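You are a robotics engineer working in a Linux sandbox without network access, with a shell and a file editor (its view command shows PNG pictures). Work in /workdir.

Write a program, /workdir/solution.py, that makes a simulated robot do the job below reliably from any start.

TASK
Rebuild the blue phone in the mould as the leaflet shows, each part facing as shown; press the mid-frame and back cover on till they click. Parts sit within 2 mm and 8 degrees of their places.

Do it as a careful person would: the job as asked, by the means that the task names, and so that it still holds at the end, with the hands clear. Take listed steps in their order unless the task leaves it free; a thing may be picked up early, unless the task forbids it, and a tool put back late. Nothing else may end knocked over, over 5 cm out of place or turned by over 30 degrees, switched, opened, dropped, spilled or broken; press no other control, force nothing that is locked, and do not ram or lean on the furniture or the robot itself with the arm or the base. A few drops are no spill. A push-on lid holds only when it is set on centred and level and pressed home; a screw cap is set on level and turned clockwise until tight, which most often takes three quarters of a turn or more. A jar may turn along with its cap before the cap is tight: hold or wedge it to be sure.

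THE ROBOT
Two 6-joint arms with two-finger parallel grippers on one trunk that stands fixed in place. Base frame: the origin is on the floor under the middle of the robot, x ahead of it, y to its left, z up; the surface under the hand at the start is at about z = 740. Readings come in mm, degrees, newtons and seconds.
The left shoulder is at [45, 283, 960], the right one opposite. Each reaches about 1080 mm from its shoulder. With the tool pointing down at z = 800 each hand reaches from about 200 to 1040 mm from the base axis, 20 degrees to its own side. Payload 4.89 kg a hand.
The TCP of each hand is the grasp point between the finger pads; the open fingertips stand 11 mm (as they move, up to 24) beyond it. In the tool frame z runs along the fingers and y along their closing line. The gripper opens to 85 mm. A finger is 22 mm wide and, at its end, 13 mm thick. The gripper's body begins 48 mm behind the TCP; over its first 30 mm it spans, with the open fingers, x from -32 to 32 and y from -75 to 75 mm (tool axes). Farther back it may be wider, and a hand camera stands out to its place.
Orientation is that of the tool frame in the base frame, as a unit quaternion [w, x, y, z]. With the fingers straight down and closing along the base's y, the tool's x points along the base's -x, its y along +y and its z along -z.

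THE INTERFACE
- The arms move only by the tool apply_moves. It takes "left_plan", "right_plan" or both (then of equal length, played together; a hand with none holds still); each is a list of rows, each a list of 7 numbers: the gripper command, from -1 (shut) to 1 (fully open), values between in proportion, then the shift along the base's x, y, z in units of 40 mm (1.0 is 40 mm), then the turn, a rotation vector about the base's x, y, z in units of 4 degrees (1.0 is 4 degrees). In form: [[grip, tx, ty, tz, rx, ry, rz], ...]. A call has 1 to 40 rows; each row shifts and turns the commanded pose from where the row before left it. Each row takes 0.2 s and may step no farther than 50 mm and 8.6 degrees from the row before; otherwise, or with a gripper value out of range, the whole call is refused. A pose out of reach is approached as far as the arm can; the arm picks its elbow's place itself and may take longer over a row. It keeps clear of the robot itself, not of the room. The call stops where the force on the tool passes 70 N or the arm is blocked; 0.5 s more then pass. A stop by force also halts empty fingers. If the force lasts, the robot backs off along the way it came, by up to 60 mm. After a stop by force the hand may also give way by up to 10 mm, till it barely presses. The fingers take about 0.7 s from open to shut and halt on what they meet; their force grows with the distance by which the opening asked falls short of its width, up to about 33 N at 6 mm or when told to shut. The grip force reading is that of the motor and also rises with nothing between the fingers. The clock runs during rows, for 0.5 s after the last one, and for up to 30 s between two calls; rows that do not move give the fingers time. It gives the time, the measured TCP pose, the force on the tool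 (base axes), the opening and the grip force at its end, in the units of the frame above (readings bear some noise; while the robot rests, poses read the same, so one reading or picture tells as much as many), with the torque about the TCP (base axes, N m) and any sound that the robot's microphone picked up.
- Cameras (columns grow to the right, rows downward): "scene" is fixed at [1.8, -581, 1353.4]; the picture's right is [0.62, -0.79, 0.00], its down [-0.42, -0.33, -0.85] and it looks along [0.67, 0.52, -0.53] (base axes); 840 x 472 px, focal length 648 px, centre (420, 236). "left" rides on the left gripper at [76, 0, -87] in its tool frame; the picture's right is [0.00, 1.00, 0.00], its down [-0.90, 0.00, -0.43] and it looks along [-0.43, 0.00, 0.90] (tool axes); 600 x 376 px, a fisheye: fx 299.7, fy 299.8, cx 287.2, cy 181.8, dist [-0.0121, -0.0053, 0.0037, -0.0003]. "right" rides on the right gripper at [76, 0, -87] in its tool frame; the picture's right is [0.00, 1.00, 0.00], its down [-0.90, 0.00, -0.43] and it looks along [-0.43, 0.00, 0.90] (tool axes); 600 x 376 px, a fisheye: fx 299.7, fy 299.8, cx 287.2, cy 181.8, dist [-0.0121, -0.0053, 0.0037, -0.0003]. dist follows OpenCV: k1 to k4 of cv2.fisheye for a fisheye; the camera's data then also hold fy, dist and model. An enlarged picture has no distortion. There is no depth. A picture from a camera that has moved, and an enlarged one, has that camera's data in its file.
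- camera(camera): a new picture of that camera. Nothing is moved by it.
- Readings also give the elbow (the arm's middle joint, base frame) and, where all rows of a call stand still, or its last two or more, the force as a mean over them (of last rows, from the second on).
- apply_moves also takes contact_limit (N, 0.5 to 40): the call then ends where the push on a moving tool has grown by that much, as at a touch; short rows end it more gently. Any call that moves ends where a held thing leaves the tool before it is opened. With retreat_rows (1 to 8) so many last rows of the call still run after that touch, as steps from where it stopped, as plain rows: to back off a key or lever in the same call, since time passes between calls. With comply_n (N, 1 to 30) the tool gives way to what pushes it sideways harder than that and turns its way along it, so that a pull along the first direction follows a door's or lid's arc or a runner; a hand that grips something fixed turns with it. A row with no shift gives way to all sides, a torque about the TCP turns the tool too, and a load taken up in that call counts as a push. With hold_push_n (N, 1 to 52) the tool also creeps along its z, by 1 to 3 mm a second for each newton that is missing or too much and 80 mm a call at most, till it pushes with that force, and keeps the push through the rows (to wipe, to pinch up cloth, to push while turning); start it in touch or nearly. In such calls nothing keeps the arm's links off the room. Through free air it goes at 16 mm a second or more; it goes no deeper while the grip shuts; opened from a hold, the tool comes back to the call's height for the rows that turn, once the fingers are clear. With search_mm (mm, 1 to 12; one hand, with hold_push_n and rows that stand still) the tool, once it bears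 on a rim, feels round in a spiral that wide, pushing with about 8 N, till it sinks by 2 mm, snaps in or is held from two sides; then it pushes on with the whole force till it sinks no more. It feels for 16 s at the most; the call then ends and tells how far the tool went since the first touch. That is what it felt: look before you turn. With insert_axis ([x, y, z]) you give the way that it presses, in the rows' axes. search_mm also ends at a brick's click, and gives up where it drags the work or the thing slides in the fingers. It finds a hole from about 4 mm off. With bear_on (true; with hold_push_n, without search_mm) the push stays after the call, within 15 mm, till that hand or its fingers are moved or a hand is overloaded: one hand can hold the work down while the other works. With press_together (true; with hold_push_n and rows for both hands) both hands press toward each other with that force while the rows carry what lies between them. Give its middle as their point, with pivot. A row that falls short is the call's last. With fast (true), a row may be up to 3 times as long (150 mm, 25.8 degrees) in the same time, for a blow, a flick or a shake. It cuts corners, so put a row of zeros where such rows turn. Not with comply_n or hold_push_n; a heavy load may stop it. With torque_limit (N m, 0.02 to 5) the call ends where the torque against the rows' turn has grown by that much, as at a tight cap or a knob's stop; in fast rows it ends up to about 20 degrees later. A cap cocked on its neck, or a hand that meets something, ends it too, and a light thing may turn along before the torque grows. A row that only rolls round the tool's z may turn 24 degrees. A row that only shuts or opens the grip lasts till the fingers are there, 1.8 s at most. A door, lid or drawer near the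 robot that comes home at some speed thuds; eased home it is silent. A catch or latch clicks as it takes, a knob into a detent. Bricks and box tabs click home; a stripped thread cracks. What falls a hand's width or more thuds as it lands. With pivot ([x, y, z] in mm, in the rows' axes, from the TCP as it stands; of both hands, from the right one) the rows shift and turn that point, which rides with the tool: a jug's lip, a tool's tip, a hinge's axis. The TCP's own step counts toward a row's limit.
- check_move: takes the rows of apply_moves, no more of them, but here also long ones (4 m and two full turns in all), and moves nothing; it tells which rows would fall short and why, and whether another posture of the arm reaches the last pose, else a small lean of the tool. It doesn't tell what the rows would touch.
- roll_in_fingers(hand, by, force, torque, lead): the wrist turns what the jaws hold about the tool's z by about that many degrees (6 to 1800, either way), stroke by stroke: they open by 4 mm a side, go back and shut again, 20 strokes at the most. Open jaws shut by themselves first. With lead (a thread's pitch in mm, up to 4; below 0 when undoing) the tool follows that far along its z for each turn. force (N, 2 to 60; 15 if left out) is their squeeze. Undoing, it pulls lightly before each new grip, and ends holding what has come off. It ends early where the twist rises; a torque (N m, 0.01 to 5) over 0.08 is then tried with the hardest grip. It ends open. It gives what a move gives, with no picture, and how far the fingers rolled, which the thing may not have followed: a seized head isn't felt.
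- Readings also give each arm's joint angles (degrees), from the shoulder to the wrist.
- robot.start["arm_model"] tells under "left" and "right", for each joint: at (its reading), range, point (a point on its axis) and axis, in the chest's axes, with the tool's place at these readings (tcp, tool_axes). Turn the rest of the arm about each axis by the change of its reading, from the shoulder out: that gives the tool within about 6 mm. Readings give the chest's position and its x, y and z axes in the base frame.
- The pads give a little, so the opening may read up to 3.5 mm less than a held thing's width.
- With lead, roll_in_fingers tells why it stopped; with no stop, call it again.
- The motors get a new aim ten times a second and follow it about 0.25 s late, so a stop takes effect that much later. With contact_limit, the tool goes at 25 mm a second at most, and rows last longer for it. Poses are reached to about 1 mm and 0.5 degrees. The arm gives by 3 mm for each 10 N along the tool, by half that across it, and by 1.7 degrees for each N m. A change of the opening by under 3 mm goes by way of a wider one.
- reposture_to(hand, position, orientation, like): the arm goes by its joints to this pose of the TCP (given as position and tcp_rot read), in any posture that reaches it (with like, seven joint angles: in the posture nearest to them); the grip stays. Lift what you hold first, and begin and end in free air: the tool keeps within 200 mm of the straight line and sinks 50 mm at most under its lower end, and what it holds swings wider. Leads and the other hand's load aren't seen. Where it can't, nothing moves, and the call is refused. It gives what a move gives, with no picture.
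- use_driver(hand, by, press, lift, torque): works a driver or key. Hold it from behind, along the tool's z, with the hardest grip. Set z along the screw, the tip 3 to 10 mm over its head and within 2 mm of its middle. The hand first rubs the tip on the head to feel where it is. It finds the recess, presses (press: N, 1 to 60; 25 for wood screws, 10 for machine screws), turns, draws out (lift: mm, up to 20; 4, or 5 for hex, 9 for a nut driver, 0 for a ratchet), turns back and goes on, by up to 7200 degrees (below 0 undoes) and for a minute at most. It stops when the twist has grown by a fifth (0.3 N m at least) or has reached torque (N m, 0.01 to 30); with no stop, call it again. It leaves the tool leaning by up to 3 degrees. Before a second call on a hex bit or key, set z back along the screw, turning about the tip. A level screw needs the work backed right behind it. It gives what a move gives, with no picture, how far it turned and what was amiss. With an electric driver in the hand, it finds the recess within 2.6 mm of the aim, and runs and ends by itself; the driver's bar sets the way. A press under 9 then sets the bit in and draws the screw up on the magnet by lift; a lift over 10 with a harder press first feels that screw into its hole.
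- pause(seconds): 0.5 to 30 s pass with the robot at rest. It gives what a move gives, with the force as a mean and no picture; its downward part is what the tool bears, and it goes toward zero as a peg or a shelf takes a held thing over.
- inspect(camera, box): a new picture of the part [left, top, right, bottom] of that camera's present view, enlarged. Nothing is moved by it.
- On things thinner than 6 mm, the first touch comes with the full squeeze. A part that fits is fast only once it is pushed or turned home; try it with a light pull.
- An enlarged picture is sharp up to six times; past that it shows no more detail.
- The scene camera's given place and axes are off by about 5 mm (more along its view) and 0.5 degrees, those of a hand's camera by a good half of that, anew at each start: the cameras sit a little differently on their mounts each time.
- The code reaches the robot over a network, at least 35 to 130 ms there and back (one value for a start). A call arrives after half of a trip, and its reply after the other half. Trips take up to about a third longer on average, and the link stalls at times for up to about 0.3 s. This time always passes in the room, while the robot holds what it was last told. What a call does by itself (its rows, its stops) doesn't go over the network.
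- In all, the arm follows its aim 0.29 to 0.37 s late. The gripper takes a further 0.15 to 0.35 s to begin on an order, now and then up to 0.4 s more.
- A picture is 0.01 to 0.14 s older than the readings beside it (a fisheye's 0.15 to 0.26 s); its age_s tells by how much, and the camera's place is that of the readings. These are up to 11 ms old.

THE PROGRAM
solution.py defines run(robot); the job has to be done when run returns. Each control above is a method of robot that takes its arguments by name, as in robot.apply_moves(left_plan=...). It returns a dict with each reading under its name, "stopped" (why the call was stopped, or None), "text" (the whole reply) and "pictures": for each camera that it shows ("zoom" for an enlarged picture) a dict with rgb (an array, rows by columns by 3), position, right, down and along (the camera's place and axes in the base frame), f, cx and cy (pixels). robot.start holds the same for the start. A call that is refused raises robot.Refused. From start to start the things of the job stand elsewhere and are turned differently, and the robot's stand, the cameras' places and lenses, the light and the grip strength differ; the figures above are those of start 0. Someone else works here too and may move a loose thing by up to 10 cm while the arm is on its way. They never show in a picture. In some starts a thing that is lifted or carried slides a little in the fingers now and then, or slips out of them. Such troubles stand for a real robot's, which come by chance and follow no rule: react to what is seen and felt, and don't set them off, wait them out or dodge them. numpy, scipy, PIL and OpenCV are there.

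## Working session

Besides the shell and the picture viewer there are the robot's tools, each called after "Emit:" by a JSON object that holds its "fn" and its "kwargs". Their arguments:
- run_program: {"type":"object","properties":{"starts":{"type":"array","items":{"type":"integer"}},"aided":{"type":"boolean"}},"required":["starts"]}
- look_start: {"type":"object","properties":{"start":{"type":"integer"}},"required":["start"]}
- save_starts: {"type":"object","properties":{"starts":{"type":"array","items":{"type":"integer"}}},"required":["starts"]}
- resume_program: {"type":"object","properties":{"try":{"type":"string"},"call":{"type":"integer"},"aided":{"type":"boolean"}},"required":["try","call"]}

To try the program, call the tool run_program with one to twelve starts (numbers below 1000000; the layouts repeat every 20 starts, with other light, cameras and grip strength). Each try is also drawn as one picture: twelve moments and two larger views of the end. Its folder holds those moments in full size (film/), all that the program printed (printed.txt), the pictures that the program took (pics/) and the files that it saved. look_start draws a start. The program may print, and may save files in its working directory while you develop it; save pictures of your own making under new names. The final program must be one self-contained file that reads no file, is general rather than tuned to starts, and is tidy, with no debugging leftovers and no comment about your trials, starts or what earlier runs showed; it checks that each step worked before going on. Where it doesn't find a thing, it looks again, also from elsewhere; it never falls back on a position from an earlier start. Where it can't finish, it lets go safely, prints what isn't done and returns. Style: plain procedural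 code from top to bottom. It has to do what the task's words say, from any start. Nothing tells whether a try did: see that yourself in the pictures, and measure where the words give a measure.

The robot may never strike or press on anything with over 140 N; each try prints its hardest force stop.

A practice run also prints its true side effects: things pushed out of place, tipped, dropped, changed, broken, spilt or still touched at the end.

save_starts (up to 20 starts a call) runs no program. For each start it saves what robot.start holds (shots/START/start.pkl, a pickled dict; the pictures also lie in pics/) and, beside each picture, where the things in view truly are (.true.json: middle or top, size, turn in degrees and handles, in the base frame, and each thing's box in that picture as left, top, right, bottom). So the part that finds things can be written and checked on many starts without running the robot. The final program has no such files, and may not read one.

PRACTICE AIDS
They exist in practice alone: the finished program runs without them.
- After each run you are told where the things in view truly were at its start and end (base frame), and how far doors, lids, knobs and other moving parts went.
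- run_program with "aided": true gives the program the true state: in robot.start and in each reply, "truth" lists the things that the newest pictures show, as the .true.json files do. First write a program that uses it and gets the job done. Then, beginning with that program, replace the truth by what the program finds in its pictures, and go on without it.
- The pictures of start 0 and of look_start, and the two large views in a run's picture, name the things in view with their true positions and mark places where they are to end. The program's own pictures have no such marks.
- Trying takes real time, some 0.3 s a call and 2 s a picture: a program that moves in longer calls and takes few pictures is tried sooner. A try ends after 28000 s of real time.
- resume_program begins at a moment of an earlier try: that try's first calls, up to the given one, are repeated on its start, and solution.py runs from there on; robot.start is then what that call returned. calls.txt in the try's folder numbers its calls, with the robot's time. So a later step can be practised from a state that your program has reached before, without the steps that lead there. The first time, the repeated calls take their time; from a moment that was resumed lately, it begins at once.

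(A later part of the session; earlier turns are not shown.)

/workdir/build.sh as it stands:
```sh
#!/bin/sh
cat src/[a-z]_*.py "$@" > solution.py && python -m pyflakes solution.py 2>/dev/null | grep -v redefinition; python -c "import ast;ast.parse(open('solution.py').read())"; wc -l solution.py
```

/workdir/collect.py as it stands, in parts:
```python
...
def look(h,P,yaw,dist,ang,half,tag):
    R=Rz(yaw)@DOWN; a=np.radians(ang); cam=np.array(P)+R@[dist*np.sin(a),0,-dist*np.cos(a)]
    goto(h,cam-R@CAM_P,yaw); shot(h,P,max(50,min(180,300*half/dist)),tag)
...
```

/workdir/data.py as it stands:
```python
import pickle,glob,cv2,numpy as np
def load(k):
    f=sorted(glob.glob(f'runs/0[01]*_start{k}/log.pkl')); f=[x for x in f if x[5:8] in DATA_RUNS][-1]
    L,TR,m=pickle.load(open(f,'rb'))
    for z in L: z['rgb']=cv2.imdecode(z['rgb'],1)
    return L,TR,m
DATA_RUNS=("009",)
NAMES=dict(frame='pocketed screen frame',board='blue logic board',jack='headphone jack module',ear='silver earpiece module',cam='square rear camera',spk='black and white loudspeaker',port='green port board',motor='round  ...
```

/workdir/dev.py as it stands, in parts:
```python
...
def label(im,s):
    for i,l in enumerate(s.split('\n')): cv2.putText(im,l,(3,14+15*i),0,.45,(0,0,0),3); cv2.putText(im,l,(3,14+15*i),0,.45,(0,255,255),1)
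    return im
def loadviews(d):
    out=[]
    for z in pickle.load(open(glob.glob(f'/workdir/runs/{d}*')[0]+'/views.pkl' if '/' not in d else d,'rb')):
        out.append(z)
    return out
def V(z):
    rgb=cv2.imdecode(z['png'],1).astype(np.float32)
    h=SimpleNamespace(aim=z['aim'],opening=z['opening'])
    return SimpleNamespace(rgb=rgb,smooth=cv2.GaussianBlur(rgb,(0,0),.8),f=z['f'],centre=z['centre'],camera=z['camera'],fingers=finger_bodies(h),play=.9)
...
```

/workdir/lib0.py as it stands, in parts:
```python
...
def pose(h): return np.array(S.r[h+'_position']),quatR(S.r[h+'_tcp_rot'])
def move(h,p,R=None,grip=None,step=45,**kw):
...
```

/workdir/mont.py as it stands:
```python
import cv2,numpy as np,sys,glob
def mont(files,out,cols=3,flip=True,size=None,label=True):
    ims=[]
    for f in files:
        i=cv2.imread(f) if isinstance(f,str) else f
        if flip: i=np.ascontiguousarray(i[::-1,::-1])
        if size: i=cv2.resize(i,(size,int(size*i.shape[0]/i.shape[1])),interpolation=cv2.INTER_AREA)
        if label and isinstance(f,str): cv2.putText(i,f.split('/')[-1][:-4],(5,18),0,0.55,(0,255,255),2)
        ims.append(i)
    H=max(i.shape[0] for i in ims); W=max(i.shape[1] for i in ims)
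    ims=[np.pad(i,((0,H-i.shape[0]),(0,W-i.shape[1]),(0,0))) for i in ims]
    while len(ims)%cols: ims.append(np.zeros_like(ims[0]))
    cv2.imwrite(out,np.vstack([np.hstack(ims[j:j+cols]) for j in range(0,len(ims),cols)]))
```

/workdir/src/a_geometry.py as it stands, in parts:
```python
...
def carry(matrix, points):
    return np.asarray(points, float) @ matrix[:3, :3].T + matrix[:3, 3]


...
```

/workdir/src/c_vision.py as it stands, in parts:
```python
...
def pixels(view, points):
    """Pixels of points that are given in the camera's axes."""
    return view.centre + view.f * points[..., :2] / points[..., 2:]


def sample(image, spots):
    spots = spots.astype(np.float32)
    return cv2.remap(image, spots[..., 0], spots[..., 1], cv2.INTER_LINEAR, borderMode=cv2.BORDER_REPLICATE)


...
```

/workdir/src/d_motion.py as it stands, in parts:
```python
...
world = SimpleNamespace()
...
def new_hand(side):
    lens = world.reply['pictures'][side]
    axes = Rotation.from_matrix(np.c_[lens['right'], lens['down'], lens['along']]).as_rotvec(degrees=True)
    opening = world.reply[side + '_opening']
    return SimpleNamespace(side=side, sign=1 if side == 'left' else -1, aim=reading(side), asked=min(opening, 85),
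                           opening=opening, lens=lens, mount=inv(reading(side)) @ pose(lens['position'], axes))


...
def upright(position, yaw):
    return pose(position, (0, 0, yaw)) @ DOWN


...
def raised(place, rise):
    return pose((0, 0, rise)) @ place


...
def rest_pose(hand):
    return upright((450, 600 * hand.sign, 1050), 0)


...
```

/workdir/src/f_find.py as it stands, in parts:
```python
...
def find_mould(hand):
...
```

View /workdir/runs/035_start48/film.png

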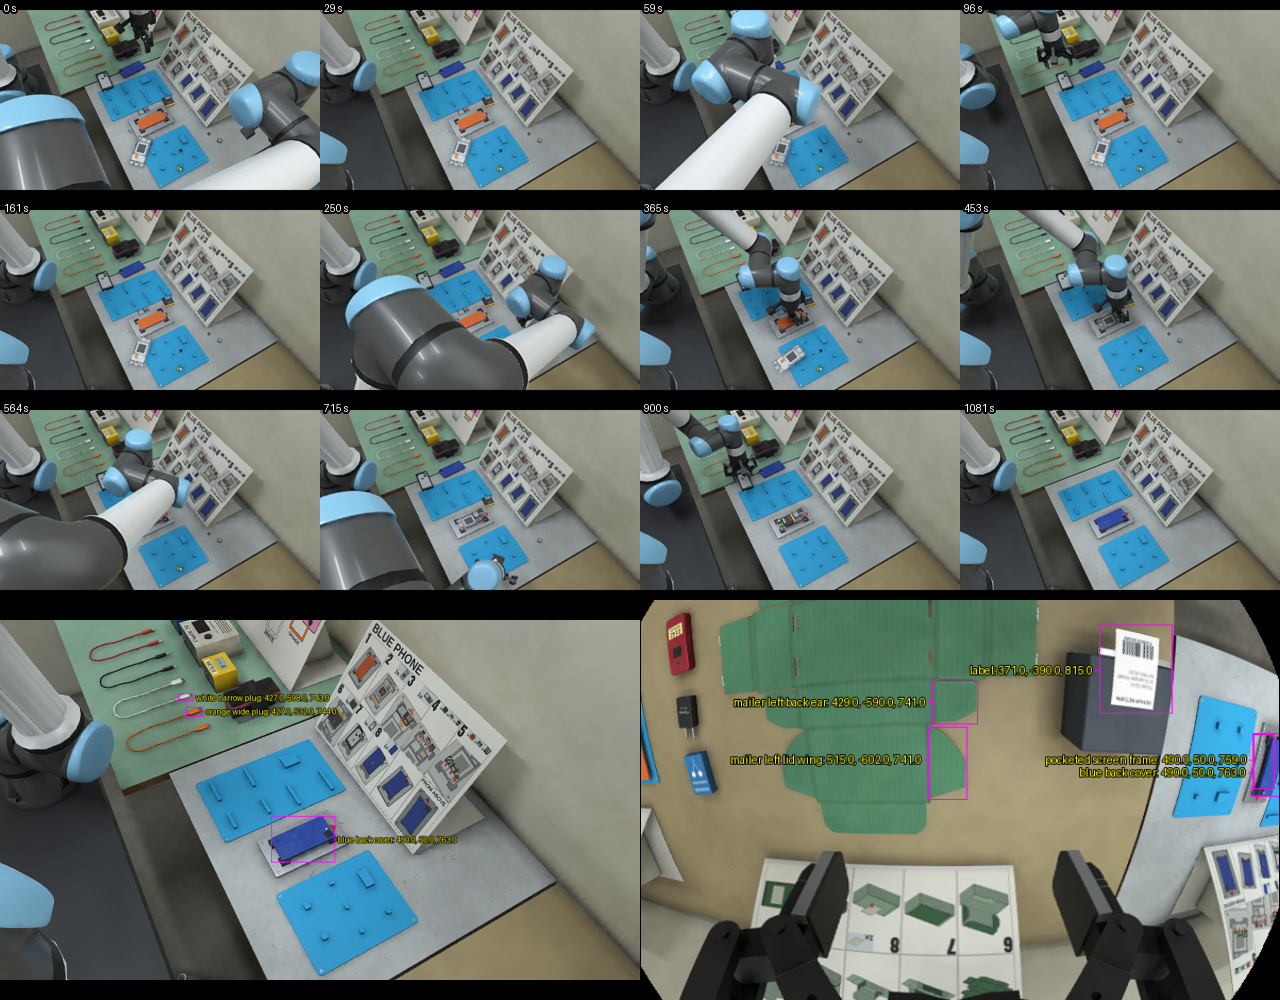

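```bash
cd /workdir && find runs -name "*.png" | grep -v film.png | head -40; du -sh runs; ls runs | head -20; cat exp1.py | head -40; ls start0/pics
```

```text
2.8G	runs
002_start0
003_start0
004_start0
005_start0
006_start0
007_start0
007_start1
008_start2
009_start1
009_start13
009_start19
009_start2
009_start3
009_start8
010_start0
011_start0
012_start0
013_start0
013_start4
014_start0
SEAT={'logic board':(0,27.6,2.5),'camera':(18.8,49.8,2.5),'earpiece':(0,51.3,2.5),'jack':(-20.3,49.3,2.5),'motor':(19.8,-50.8,2.5),'port board':(2.5,-47.7,2.5),'speaker':(-17.3,-47.7,2.5),'battery':(0,-12.6,2.5),'mid-frame':(0,0,5),'back cover':(0,0,8)}
def up(P,dz): return pose((0,0,dz))@P
def at(P,z):
    P=P.copy(); P[2,3]=z; return P
def calib(h,M):
    data=[]
    for dy in (-135,-45,45,135):
        c=M[:3,3]; move(h,viewpoint(h,c,easy_yaw(h,c)+dy,250,13),rest=2); v=look(h,c,100)
        r=recognise([v],'mould',c,25,10); M=r.pose; keep(v,'mould',M); data.append((h.aim,inv(v.camera)@M)); print('mould',r.support,r.colour,six_of(M))
    m0=h.mount
    def res(x):
        return np.r_[np.ravel([six_of(inv(upright(x[6:9],x[9])@DOWN)@a@m0@pose_of(x[:6])@s)*[1,1,1,4,4,4] for a,s in data]),x[:3]*.05]
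    x=least_squares(res,np.r_[np.zeros(6),M[:3,3],yaw_of(M)]); print(x.x,x.fun[:-3].reshape(-1,6))
    x=x.x; h.mount=m0@pose_of(x[:6]); M=pose(x[6:9],(0,0,x[9])); h.asked=12
    move(h,upright(carry(M,(0,-25,6.9+24.6+12)),yaw_of(M)+90))
    for i in range(3):
        print(touch(h,20 if i==0 else 6),world.reply['text'][:150].replace('\n',' ')); world.reply=world.robot.pause(seconds=.5)
        v=look(h,M[:3,3],80); r=fit([v],'mould',M,spread(3,.3),4); keep(v,'mould',r.pose)
        print('pad in tool',carry(inv(h.aim)@r.pose,(0,-25,6.9)),tip_length(h.opening),h.aim[:3,3],world.reply['left_wrist_force'],r.support)
        d=carry(inv(h.aim)@r.pose,(0,-25,6.9))[2]-tip_length(h.opening)
        move(h,up(h.aim,3))
    h.mount=pose((0,0,-d))@h.mount; move(h,up(h.aim,60))
    return up(M,d)
def locate(h,name):
    c=np.array(tr(name)[0]); b=BODIES[name]; V=[]; h.asked=85
    for dy,sl in ((-50,12),(50,24)):
        P=viewpoint(h,c,easy_yaw(h,c)+dy,185+b.radius,sl); move(h,P,rest=2); V.append(look(h,c,b.radius*1.1+18))
    r=recognise(V,name,c,15,45); keep(V[1],name,r.pose)
    print(name,'found',carry(r.pose,b.middle),yaw_of(r.pose),tilt_of(r.pose),'truth',tr(name),round(r.support,2),round(r.colour,2))
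    return r.pose
def inhand(h,name,H,sp):
    P=h.aim@H; b=BODIES[name]; v=look(h,carry(P,b.middle),b.radius+6); r=fit([v],name,P,sp,2); r=fit([v],name,r.pose,sp,.7); keep(v,name,r.pose)
    H=inv(h.aim)@r.pose; g=six_of(DOWN@pose((0,0,-tip_length(h.opening)))@H)
    print('  inhand',v.n,g[:3],'tilt',round(tilt_of(DOWN@H),1),'yaw',round(yaw_of(DOWN@H),1),'s',round(r.support,2),'open',h.opening,world.reply['left_finger_force'],'sd',np.sqrt(np.diag(r.doubt)))
    return H
def pick(h,name,axis,off=0,sq=3,prot=0):
    P=locate(h,name); b=BODIES[name]
    if b.radius<15: P=pose(P[:3,3],(0,0,yaw_of(P)))
    w=b.size[axis]; best=None
    for half in (0,180):
000_left.json
000_left.png
000_right.json
000_right.png
000_scene.json
000_scene.png
```

```bash
cd /workdir && cat > x5.py <<'EOF'


def run(robot):
    world.robot, world.reply = robot, robot.start
    world.parts, world.placed, world.failed, world.sounds = {}, [], [], ''
    world.hand, world.idle = new_hand('left'), new_hand('right')
    move(world.idle, rest_pose(world.idle))
    world.mould = find_mould(world.hand)
    h = world.hand
    c = carry(world.mould, (0, 285, 125))
    # camera looks along (-0.43,0,0.9) in the tool; yaw 0 => looks toward +x
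    tool = upright(c + (-170, 0, 110), 0) @ pose(turn=(0, -25, 0))
    move(h, raised(upright(c + (-230, 0, 170), 0), 0), tool, rest=2)
    r = robot.camera(camera='left')['pictures']['left']
    cv2.imwrite('leaf_full.png', r['rgb'][..., ::-1])
    for i, dx in enumerate((-100, 0, 100)):
        for j, (dy, dz) in enumerate(((-45, -60), (45, 60))):
            v = look(h, carry(world.mould, (dx, 285 + dy, 125 + dz)), 85)
            cv2.imwrite(f'leaf_{j}{i}.png', v.rgb[::-1, ::-1, ::-1] if 0 else v.rgb[..., ::-1])
EOF
./build.sh x5.py
```

```text
1496 solution.py
```

Emit:
{"fn": "run_program", "kwargs": {"starts": [19,12], "aided": true}}

```text
start 19: the program ran to its end; ended at 9 s after 11 calls; force stops 0; side effects: none; picture: runs/036_start19/film.png
truly, at the start (base frame, mm): pocketed screen frame middle [608.0, -1.0, 743.0], turned 176.0 degrees; blue logic board middle [338.0, 30.0, 742.0], turned 95.0 degrees; headphone jack module middle [454.0, 103.0, 749.0], turned -90.0 degrees; silver earpiece module middle [421.0, -1.0, 751.0], turned 99.0 degrees; square rear camera middle [514.0, -176.0, 746.0], turned 78.0 degrees; black and white loudspeaker middle [591.0, -138.0, 745.0], turned 161.0 degrees; green port board middle [365.0, 7.0, 742.0], turned 176.0 degrees; round vibration motor middle [686.0, -250.0, 742.0], turned -125.0 degrees; yellow-banded battery middle [631.0, 171.0, 749.0], turned -179.0 degrees; small mid-frame middle [484.0, 236.0, 748.0], turned -8.0 degrees; blue back cover middle [399.0, -159.0, 747.0], turned -132.0 degrees; label feeder middle [411.0, -440.0, 777.0], turned -90.0 degrees; label middle [371.0, -440.0, 815.0], turned -90.0 degrees; leaflet middle [786.0, 8.0, 873.0], turned -91.0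 degrees; orange narrow plug middle [427.0, 418.0, 743.0], turned -90.0 degrees; orange wide plug middle [427.0, 482.0, 744.0], turned -90.0 degrees
truly, at the end (base frame, mm): pocketed screen frame middle [608.0, -1.0, 743.0], turned 176.0 degrees; blue logic board middle [338.0, 30.0, 742.0], turned 95.0 degrees; headphone jack module middle [454.0, 103.0, 749.0], turned -90.0 degrees; silver earpiece module middle [421.0, -1.0, 751.0], turned 99.0 degrees; square rear camera middle [514.0, -176.0, 746.0], turned 78.0 degrees; black and white loudspeaker middle [591.0, -138.0, 745.0], turned 161.0 degrees; green port board middle [365.0, 7.0, 742.0], turned 176.0 degrees; round vibration motor middle [686.0, -250.0, 742.0], turned -125.0 degrees; yellow-banded battery middle [631.0, 171.0, 749.0], turned -179.0 degrees; small mid-frame middle [484.0, 236.0, 748.0], turned -8.0 degrees; blue back cover middle [399.0, -159.0, 747.0], turned -132.0 degrees; leaflet middle [786.0, 8.0, 873.0], turned -91.0 degrees; label middle [371.0, -440.0, 815.0], turned -90.0 degrees; mailer left back ear middle [429.0, -640.0, 741.0], turned to 0.0 degrees (shut 90.0, open 0.0); label feeder middle [411.0, -440.0, 777.0], turned -90.0 degrees; mailer left lid wing middle [516.0, -652.0, 741.0], turned to 0.0 degrees (shut 90.0, open 0.0)
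truly, parts that move: mailer left back ear turns from 90 (shut) to 0 (open) degrees: 0 at the start, 0 to 0 on the way, 0 at the end; mailer left lid wing turns from 90 (shut) to 0 (open) degrees: 0 at the start, 0 to 0 on the way, 0 at the end; mailer left wall top turns from 90 (shut) to 0 (open) degrees: 0 at the start, 0 to 0 on the way, 0 at the end

start 12: the program ran to its end; ended at 11 s after 11 calls; force stops 0; side effects: none; picture: runs/036_start12/film.png
truly, at the start (base frame, mm): pocketed screen frame middle [391.0, 35.0, 749.0], turned 173.0 degrees; blue logic board middle [368.0, -172.0, 744.0], turned 146.0 degrees; headphone jack module middle [509.0, -292.0, 742.0], turned -126.0 degrees; silver earpiece module middle [513.0, -44.0, 751.0], turned 167.0 degrees; square rear camera middle [350.0, -114.0, 743.0], turned -20.0 degrees; black and white loudspeaker middle [487.0, -96.0, 745.0], turned -20.0 degrees; green port board middle [490.0, 33.0, 751.0], turned -2.0 degrees; round vibration motor middle [427.0, -287.0, 742.0], turned 113.0 degrees; yellow-banded battery middle [641.0, -9.0, 742.0], turned 54.0 degrees; small mid-frame middle [555.0, 132.0, 754.0], turned 113.0 degrees; blue back cover middle [623.0, 284.0, 746.0], turned 12.0 degrees; leaflet middle [792.0, -22.0, 873.0], turned -89.0 degrees; orange narrow plug middle [427.0, 418.0, 743.0], turned -90.0 degrees; orange wide plug middle [427.0, 482.0, 744.0], turned -90.0 degrees; label feeder middle [411.0, -440.0, 777.0], turned -90.0 degrees; orange test lead middle [321.0, 450.0, 742.0]
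truly, at the end (base frame, mm): pocketed screen frame middle [391.0, 35.0, 749.0], turned 173.0 degrees; blue logic board middle [368.0, -172.0, 744.0], turned 146.0 degrees; headphone jack module middle [509.0, -292.0, 742.0], turned -126.0 degrees; silver earpiece module middle [513.0, -44.0, 751.0], turned 167.0 degrees; square rear camera middle [350.0, -114.0, 743.0], turned -20.0 degrees; black and white loudspeaker middle [487.0, -96.0, 745.0], turned -20.0 degrees; green port board middle [490.0, 33.0, 751.0], turned -2.0 degrees; round vibration motor middle [427.0, -287.0, 742.0], turned 113.0 degrees; yellow-banded battery middle [641.0, -9.0, 742.0], turned 54.0 degrees; small mid-frame middle [555.0, 132.0, 754.0], turned 113.0 degrees; blue back cover middle [623.0, 284.0, 746.0], turned 12.0 degrees; leaflet middle [792.0, -22.0, 873.0], turned -89.0 degrees; label middle [371.0, -440.0, 815.0], turned -90.0 degrees; mailer left back ear middle [429.0, -640.0, 741.0], turned to 0.0 degrees (shut 90.0, open 0.0); label feeder middle [411.0, -440.0, 777.0], turned -90.0 degrees; mailer left lid wing middle [515.0, -652.0, 741.0], turned to 0.0 degrees (shut 90.0, open 0.0)
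truly, parts that move: mailer left back ear turns from 90 (shut) to 0 (open) degrees: 0 at the start, 0 to 0 on the way, 0 at the end; mailer left lid wing turns from 90 (shut) to 0 (open) degrees: 0 at the start, 0 to 0 on the way, 0 at the end; mailer left wall top turns from 90 (shut) to 0 (open) degrees: 0 at the start, 0 to 0 on the way, 0 at the end
```

```bash
cd /workdir && ./build.sh && python -c "
import cv2,numpy as np
for s in (19,12):
    d=f'runs/036_start{s}/'
    rows=[np.hstack([cv2.resize(cv2.imread(d+f'leaf_{j}{i}.png'),(520,520))[::-1,::-1] for i in range(3)]) for j in (1,0)]
    cv2.imwrite(f'v/leaf{s}.png',np.vstack(rows))
"
```

```text
1477 solution.py
```

View /workdir/v/leaf19.png

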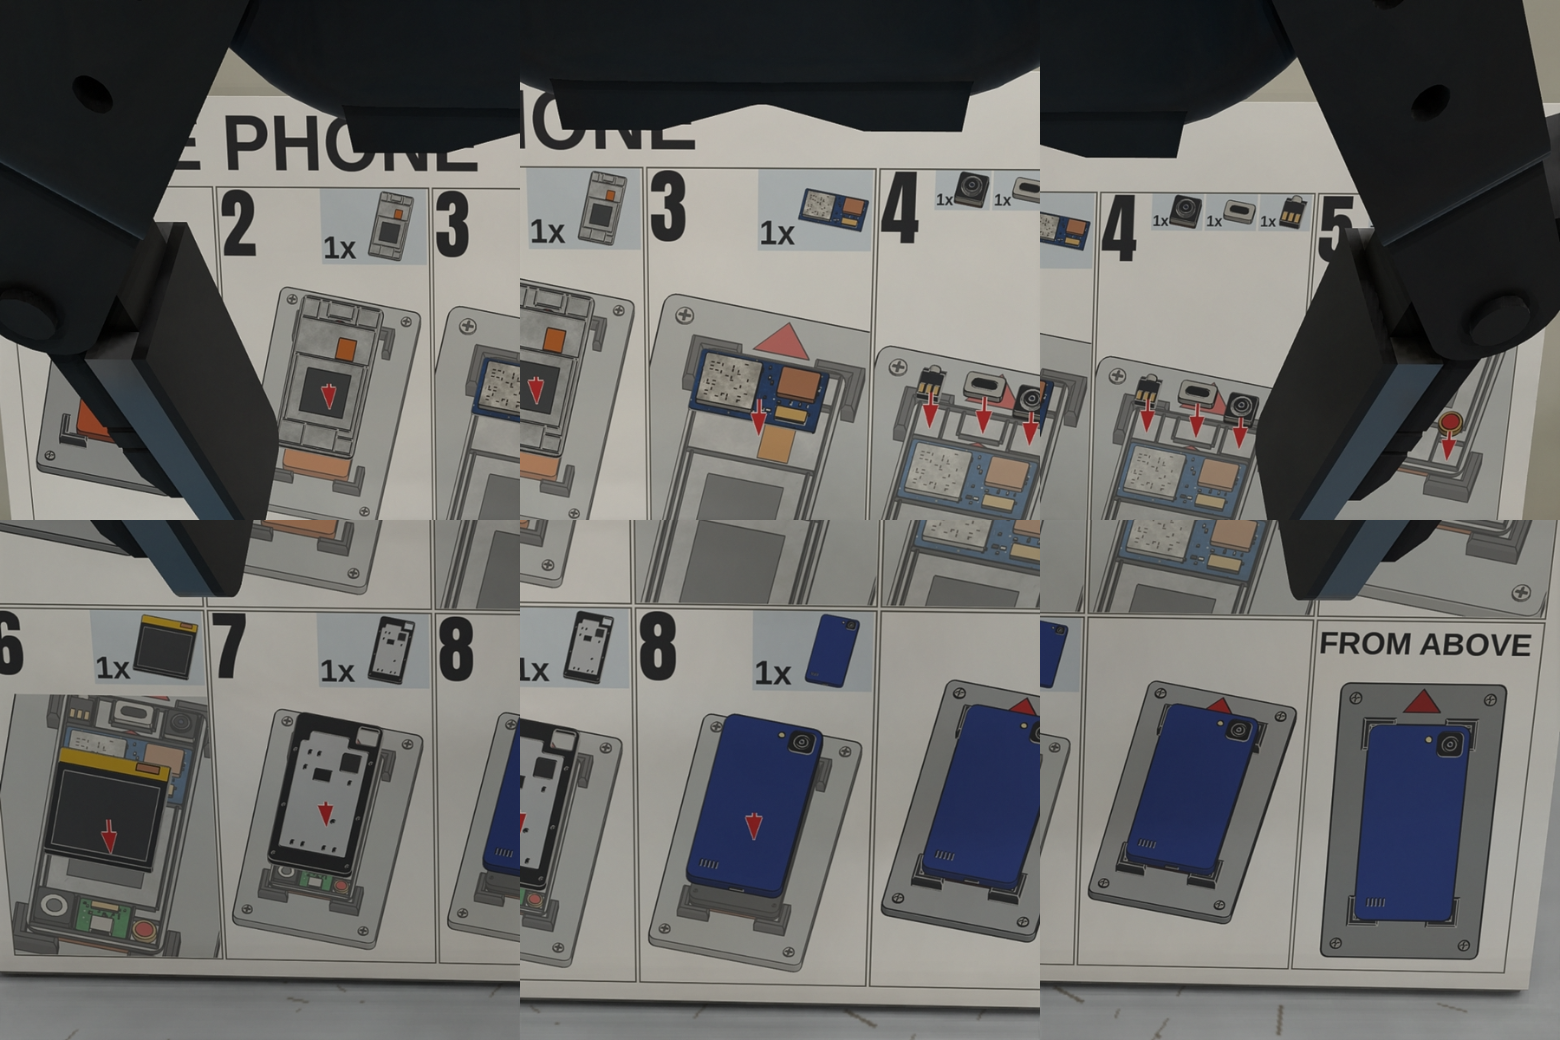

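```bash
cd /workdir && cat > t36.py <<'EOF'
from dev import *
ims=[]
for run in ('035_start48','035_start51','035_start55','035_start57','035_start59','035_start58'):
    L=loadviews(run)
    z=[z for z in L if z['by'] in('view_from',) and 'battery' in z['placed'] and 'mid-frame' not in z['placed'] and any(n=='screen frame' for n,_ in z['fits'])][-1]
    v=V(z); P=[p for n,p in z['fits'] if n=='screen frame'][-1]
    g=np.mgrid[64:-64:640j,-32:32:320j]; pts=np.dstack([g[1],g[0],np.full(g[0].shape,6.5)])
    im=sample(v.rgb,pixels(v,carry(inv(v.camera)@P,pts)))[...,::-1]
    im=np.ascontiguousarray(np.clip(im*200/np.percentile(im,97),0,255).astype(np.uint8))
    t=z['truth']; ims.append(label(im,f"{run[-2:]} ear {t['silver earpiece module']['yaw']} spk {t['black and white loudspeaker']['yaw']}"))
cv2.imwrite('v/a.png',np.hstack(ims))
EOF
python t36.py
```

```text
(no output)
```

View /workdir/v/a.png

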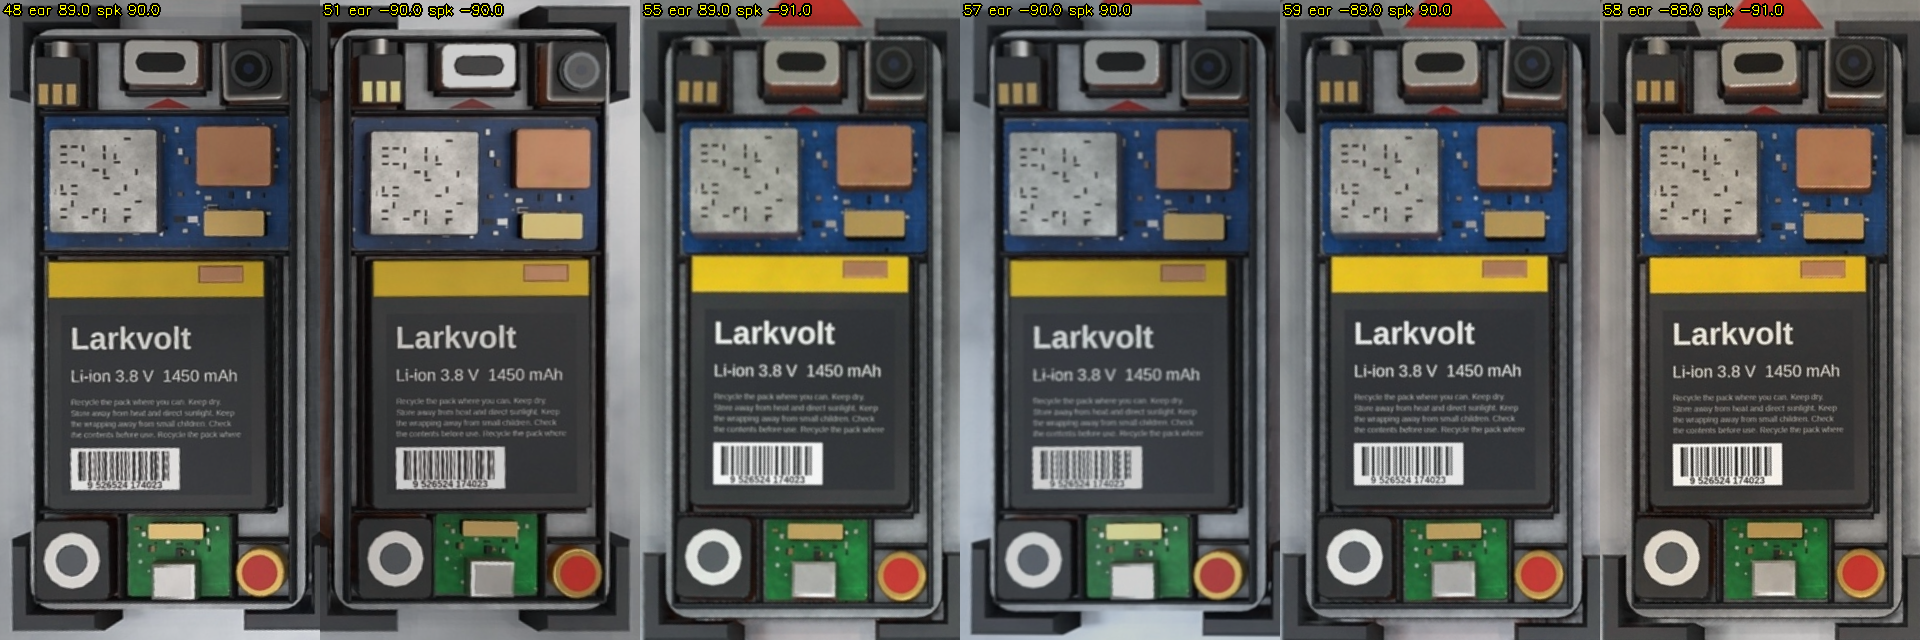

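```bash
cd /workdir && ./build.sh && python - <<'EOF'
import ast,re
s=open('solution.py').read(); t=ast.parse(s)
names=[n.name for n in t.body if isinstance(n,(ast.FunctionDef,ast.ClassDef))]
for n in t.body:
    if isinstance(n,ast.Assign):
        names+=[x.id for tg in n.targets for x in ast.walk(tg) if isinstance(x,ast.Name)]
print('unused',[n for n in names if len(re.findall(r'\b'+n+r'\b',s))<2])
for f in ast.walk(t):
    if isinstance(f,ast.FunctionDef):
        used={x.id for x in ast.walk(f) if isinstance(x,ast.Name) and isinstance(x.ctx,ast.Load)}
        st={x.id for x in ast.walk(f) if isinstance(x,ast.Name) and isinstance(x.ctx,ast.Store)}
        u=[a.arg for a in f.args.args if a.arg not in used]+[x for x in st-used if x!='_']
        if u: print(f.name,u)
print(re.findall(r'truth|open\(|pickle|imwrite|print\(',s))
EOF
```

```text
1477 solution.py
unused ['run']
['truth', 'print(', 'print(', 'print(', 'print(', 'print(']
```

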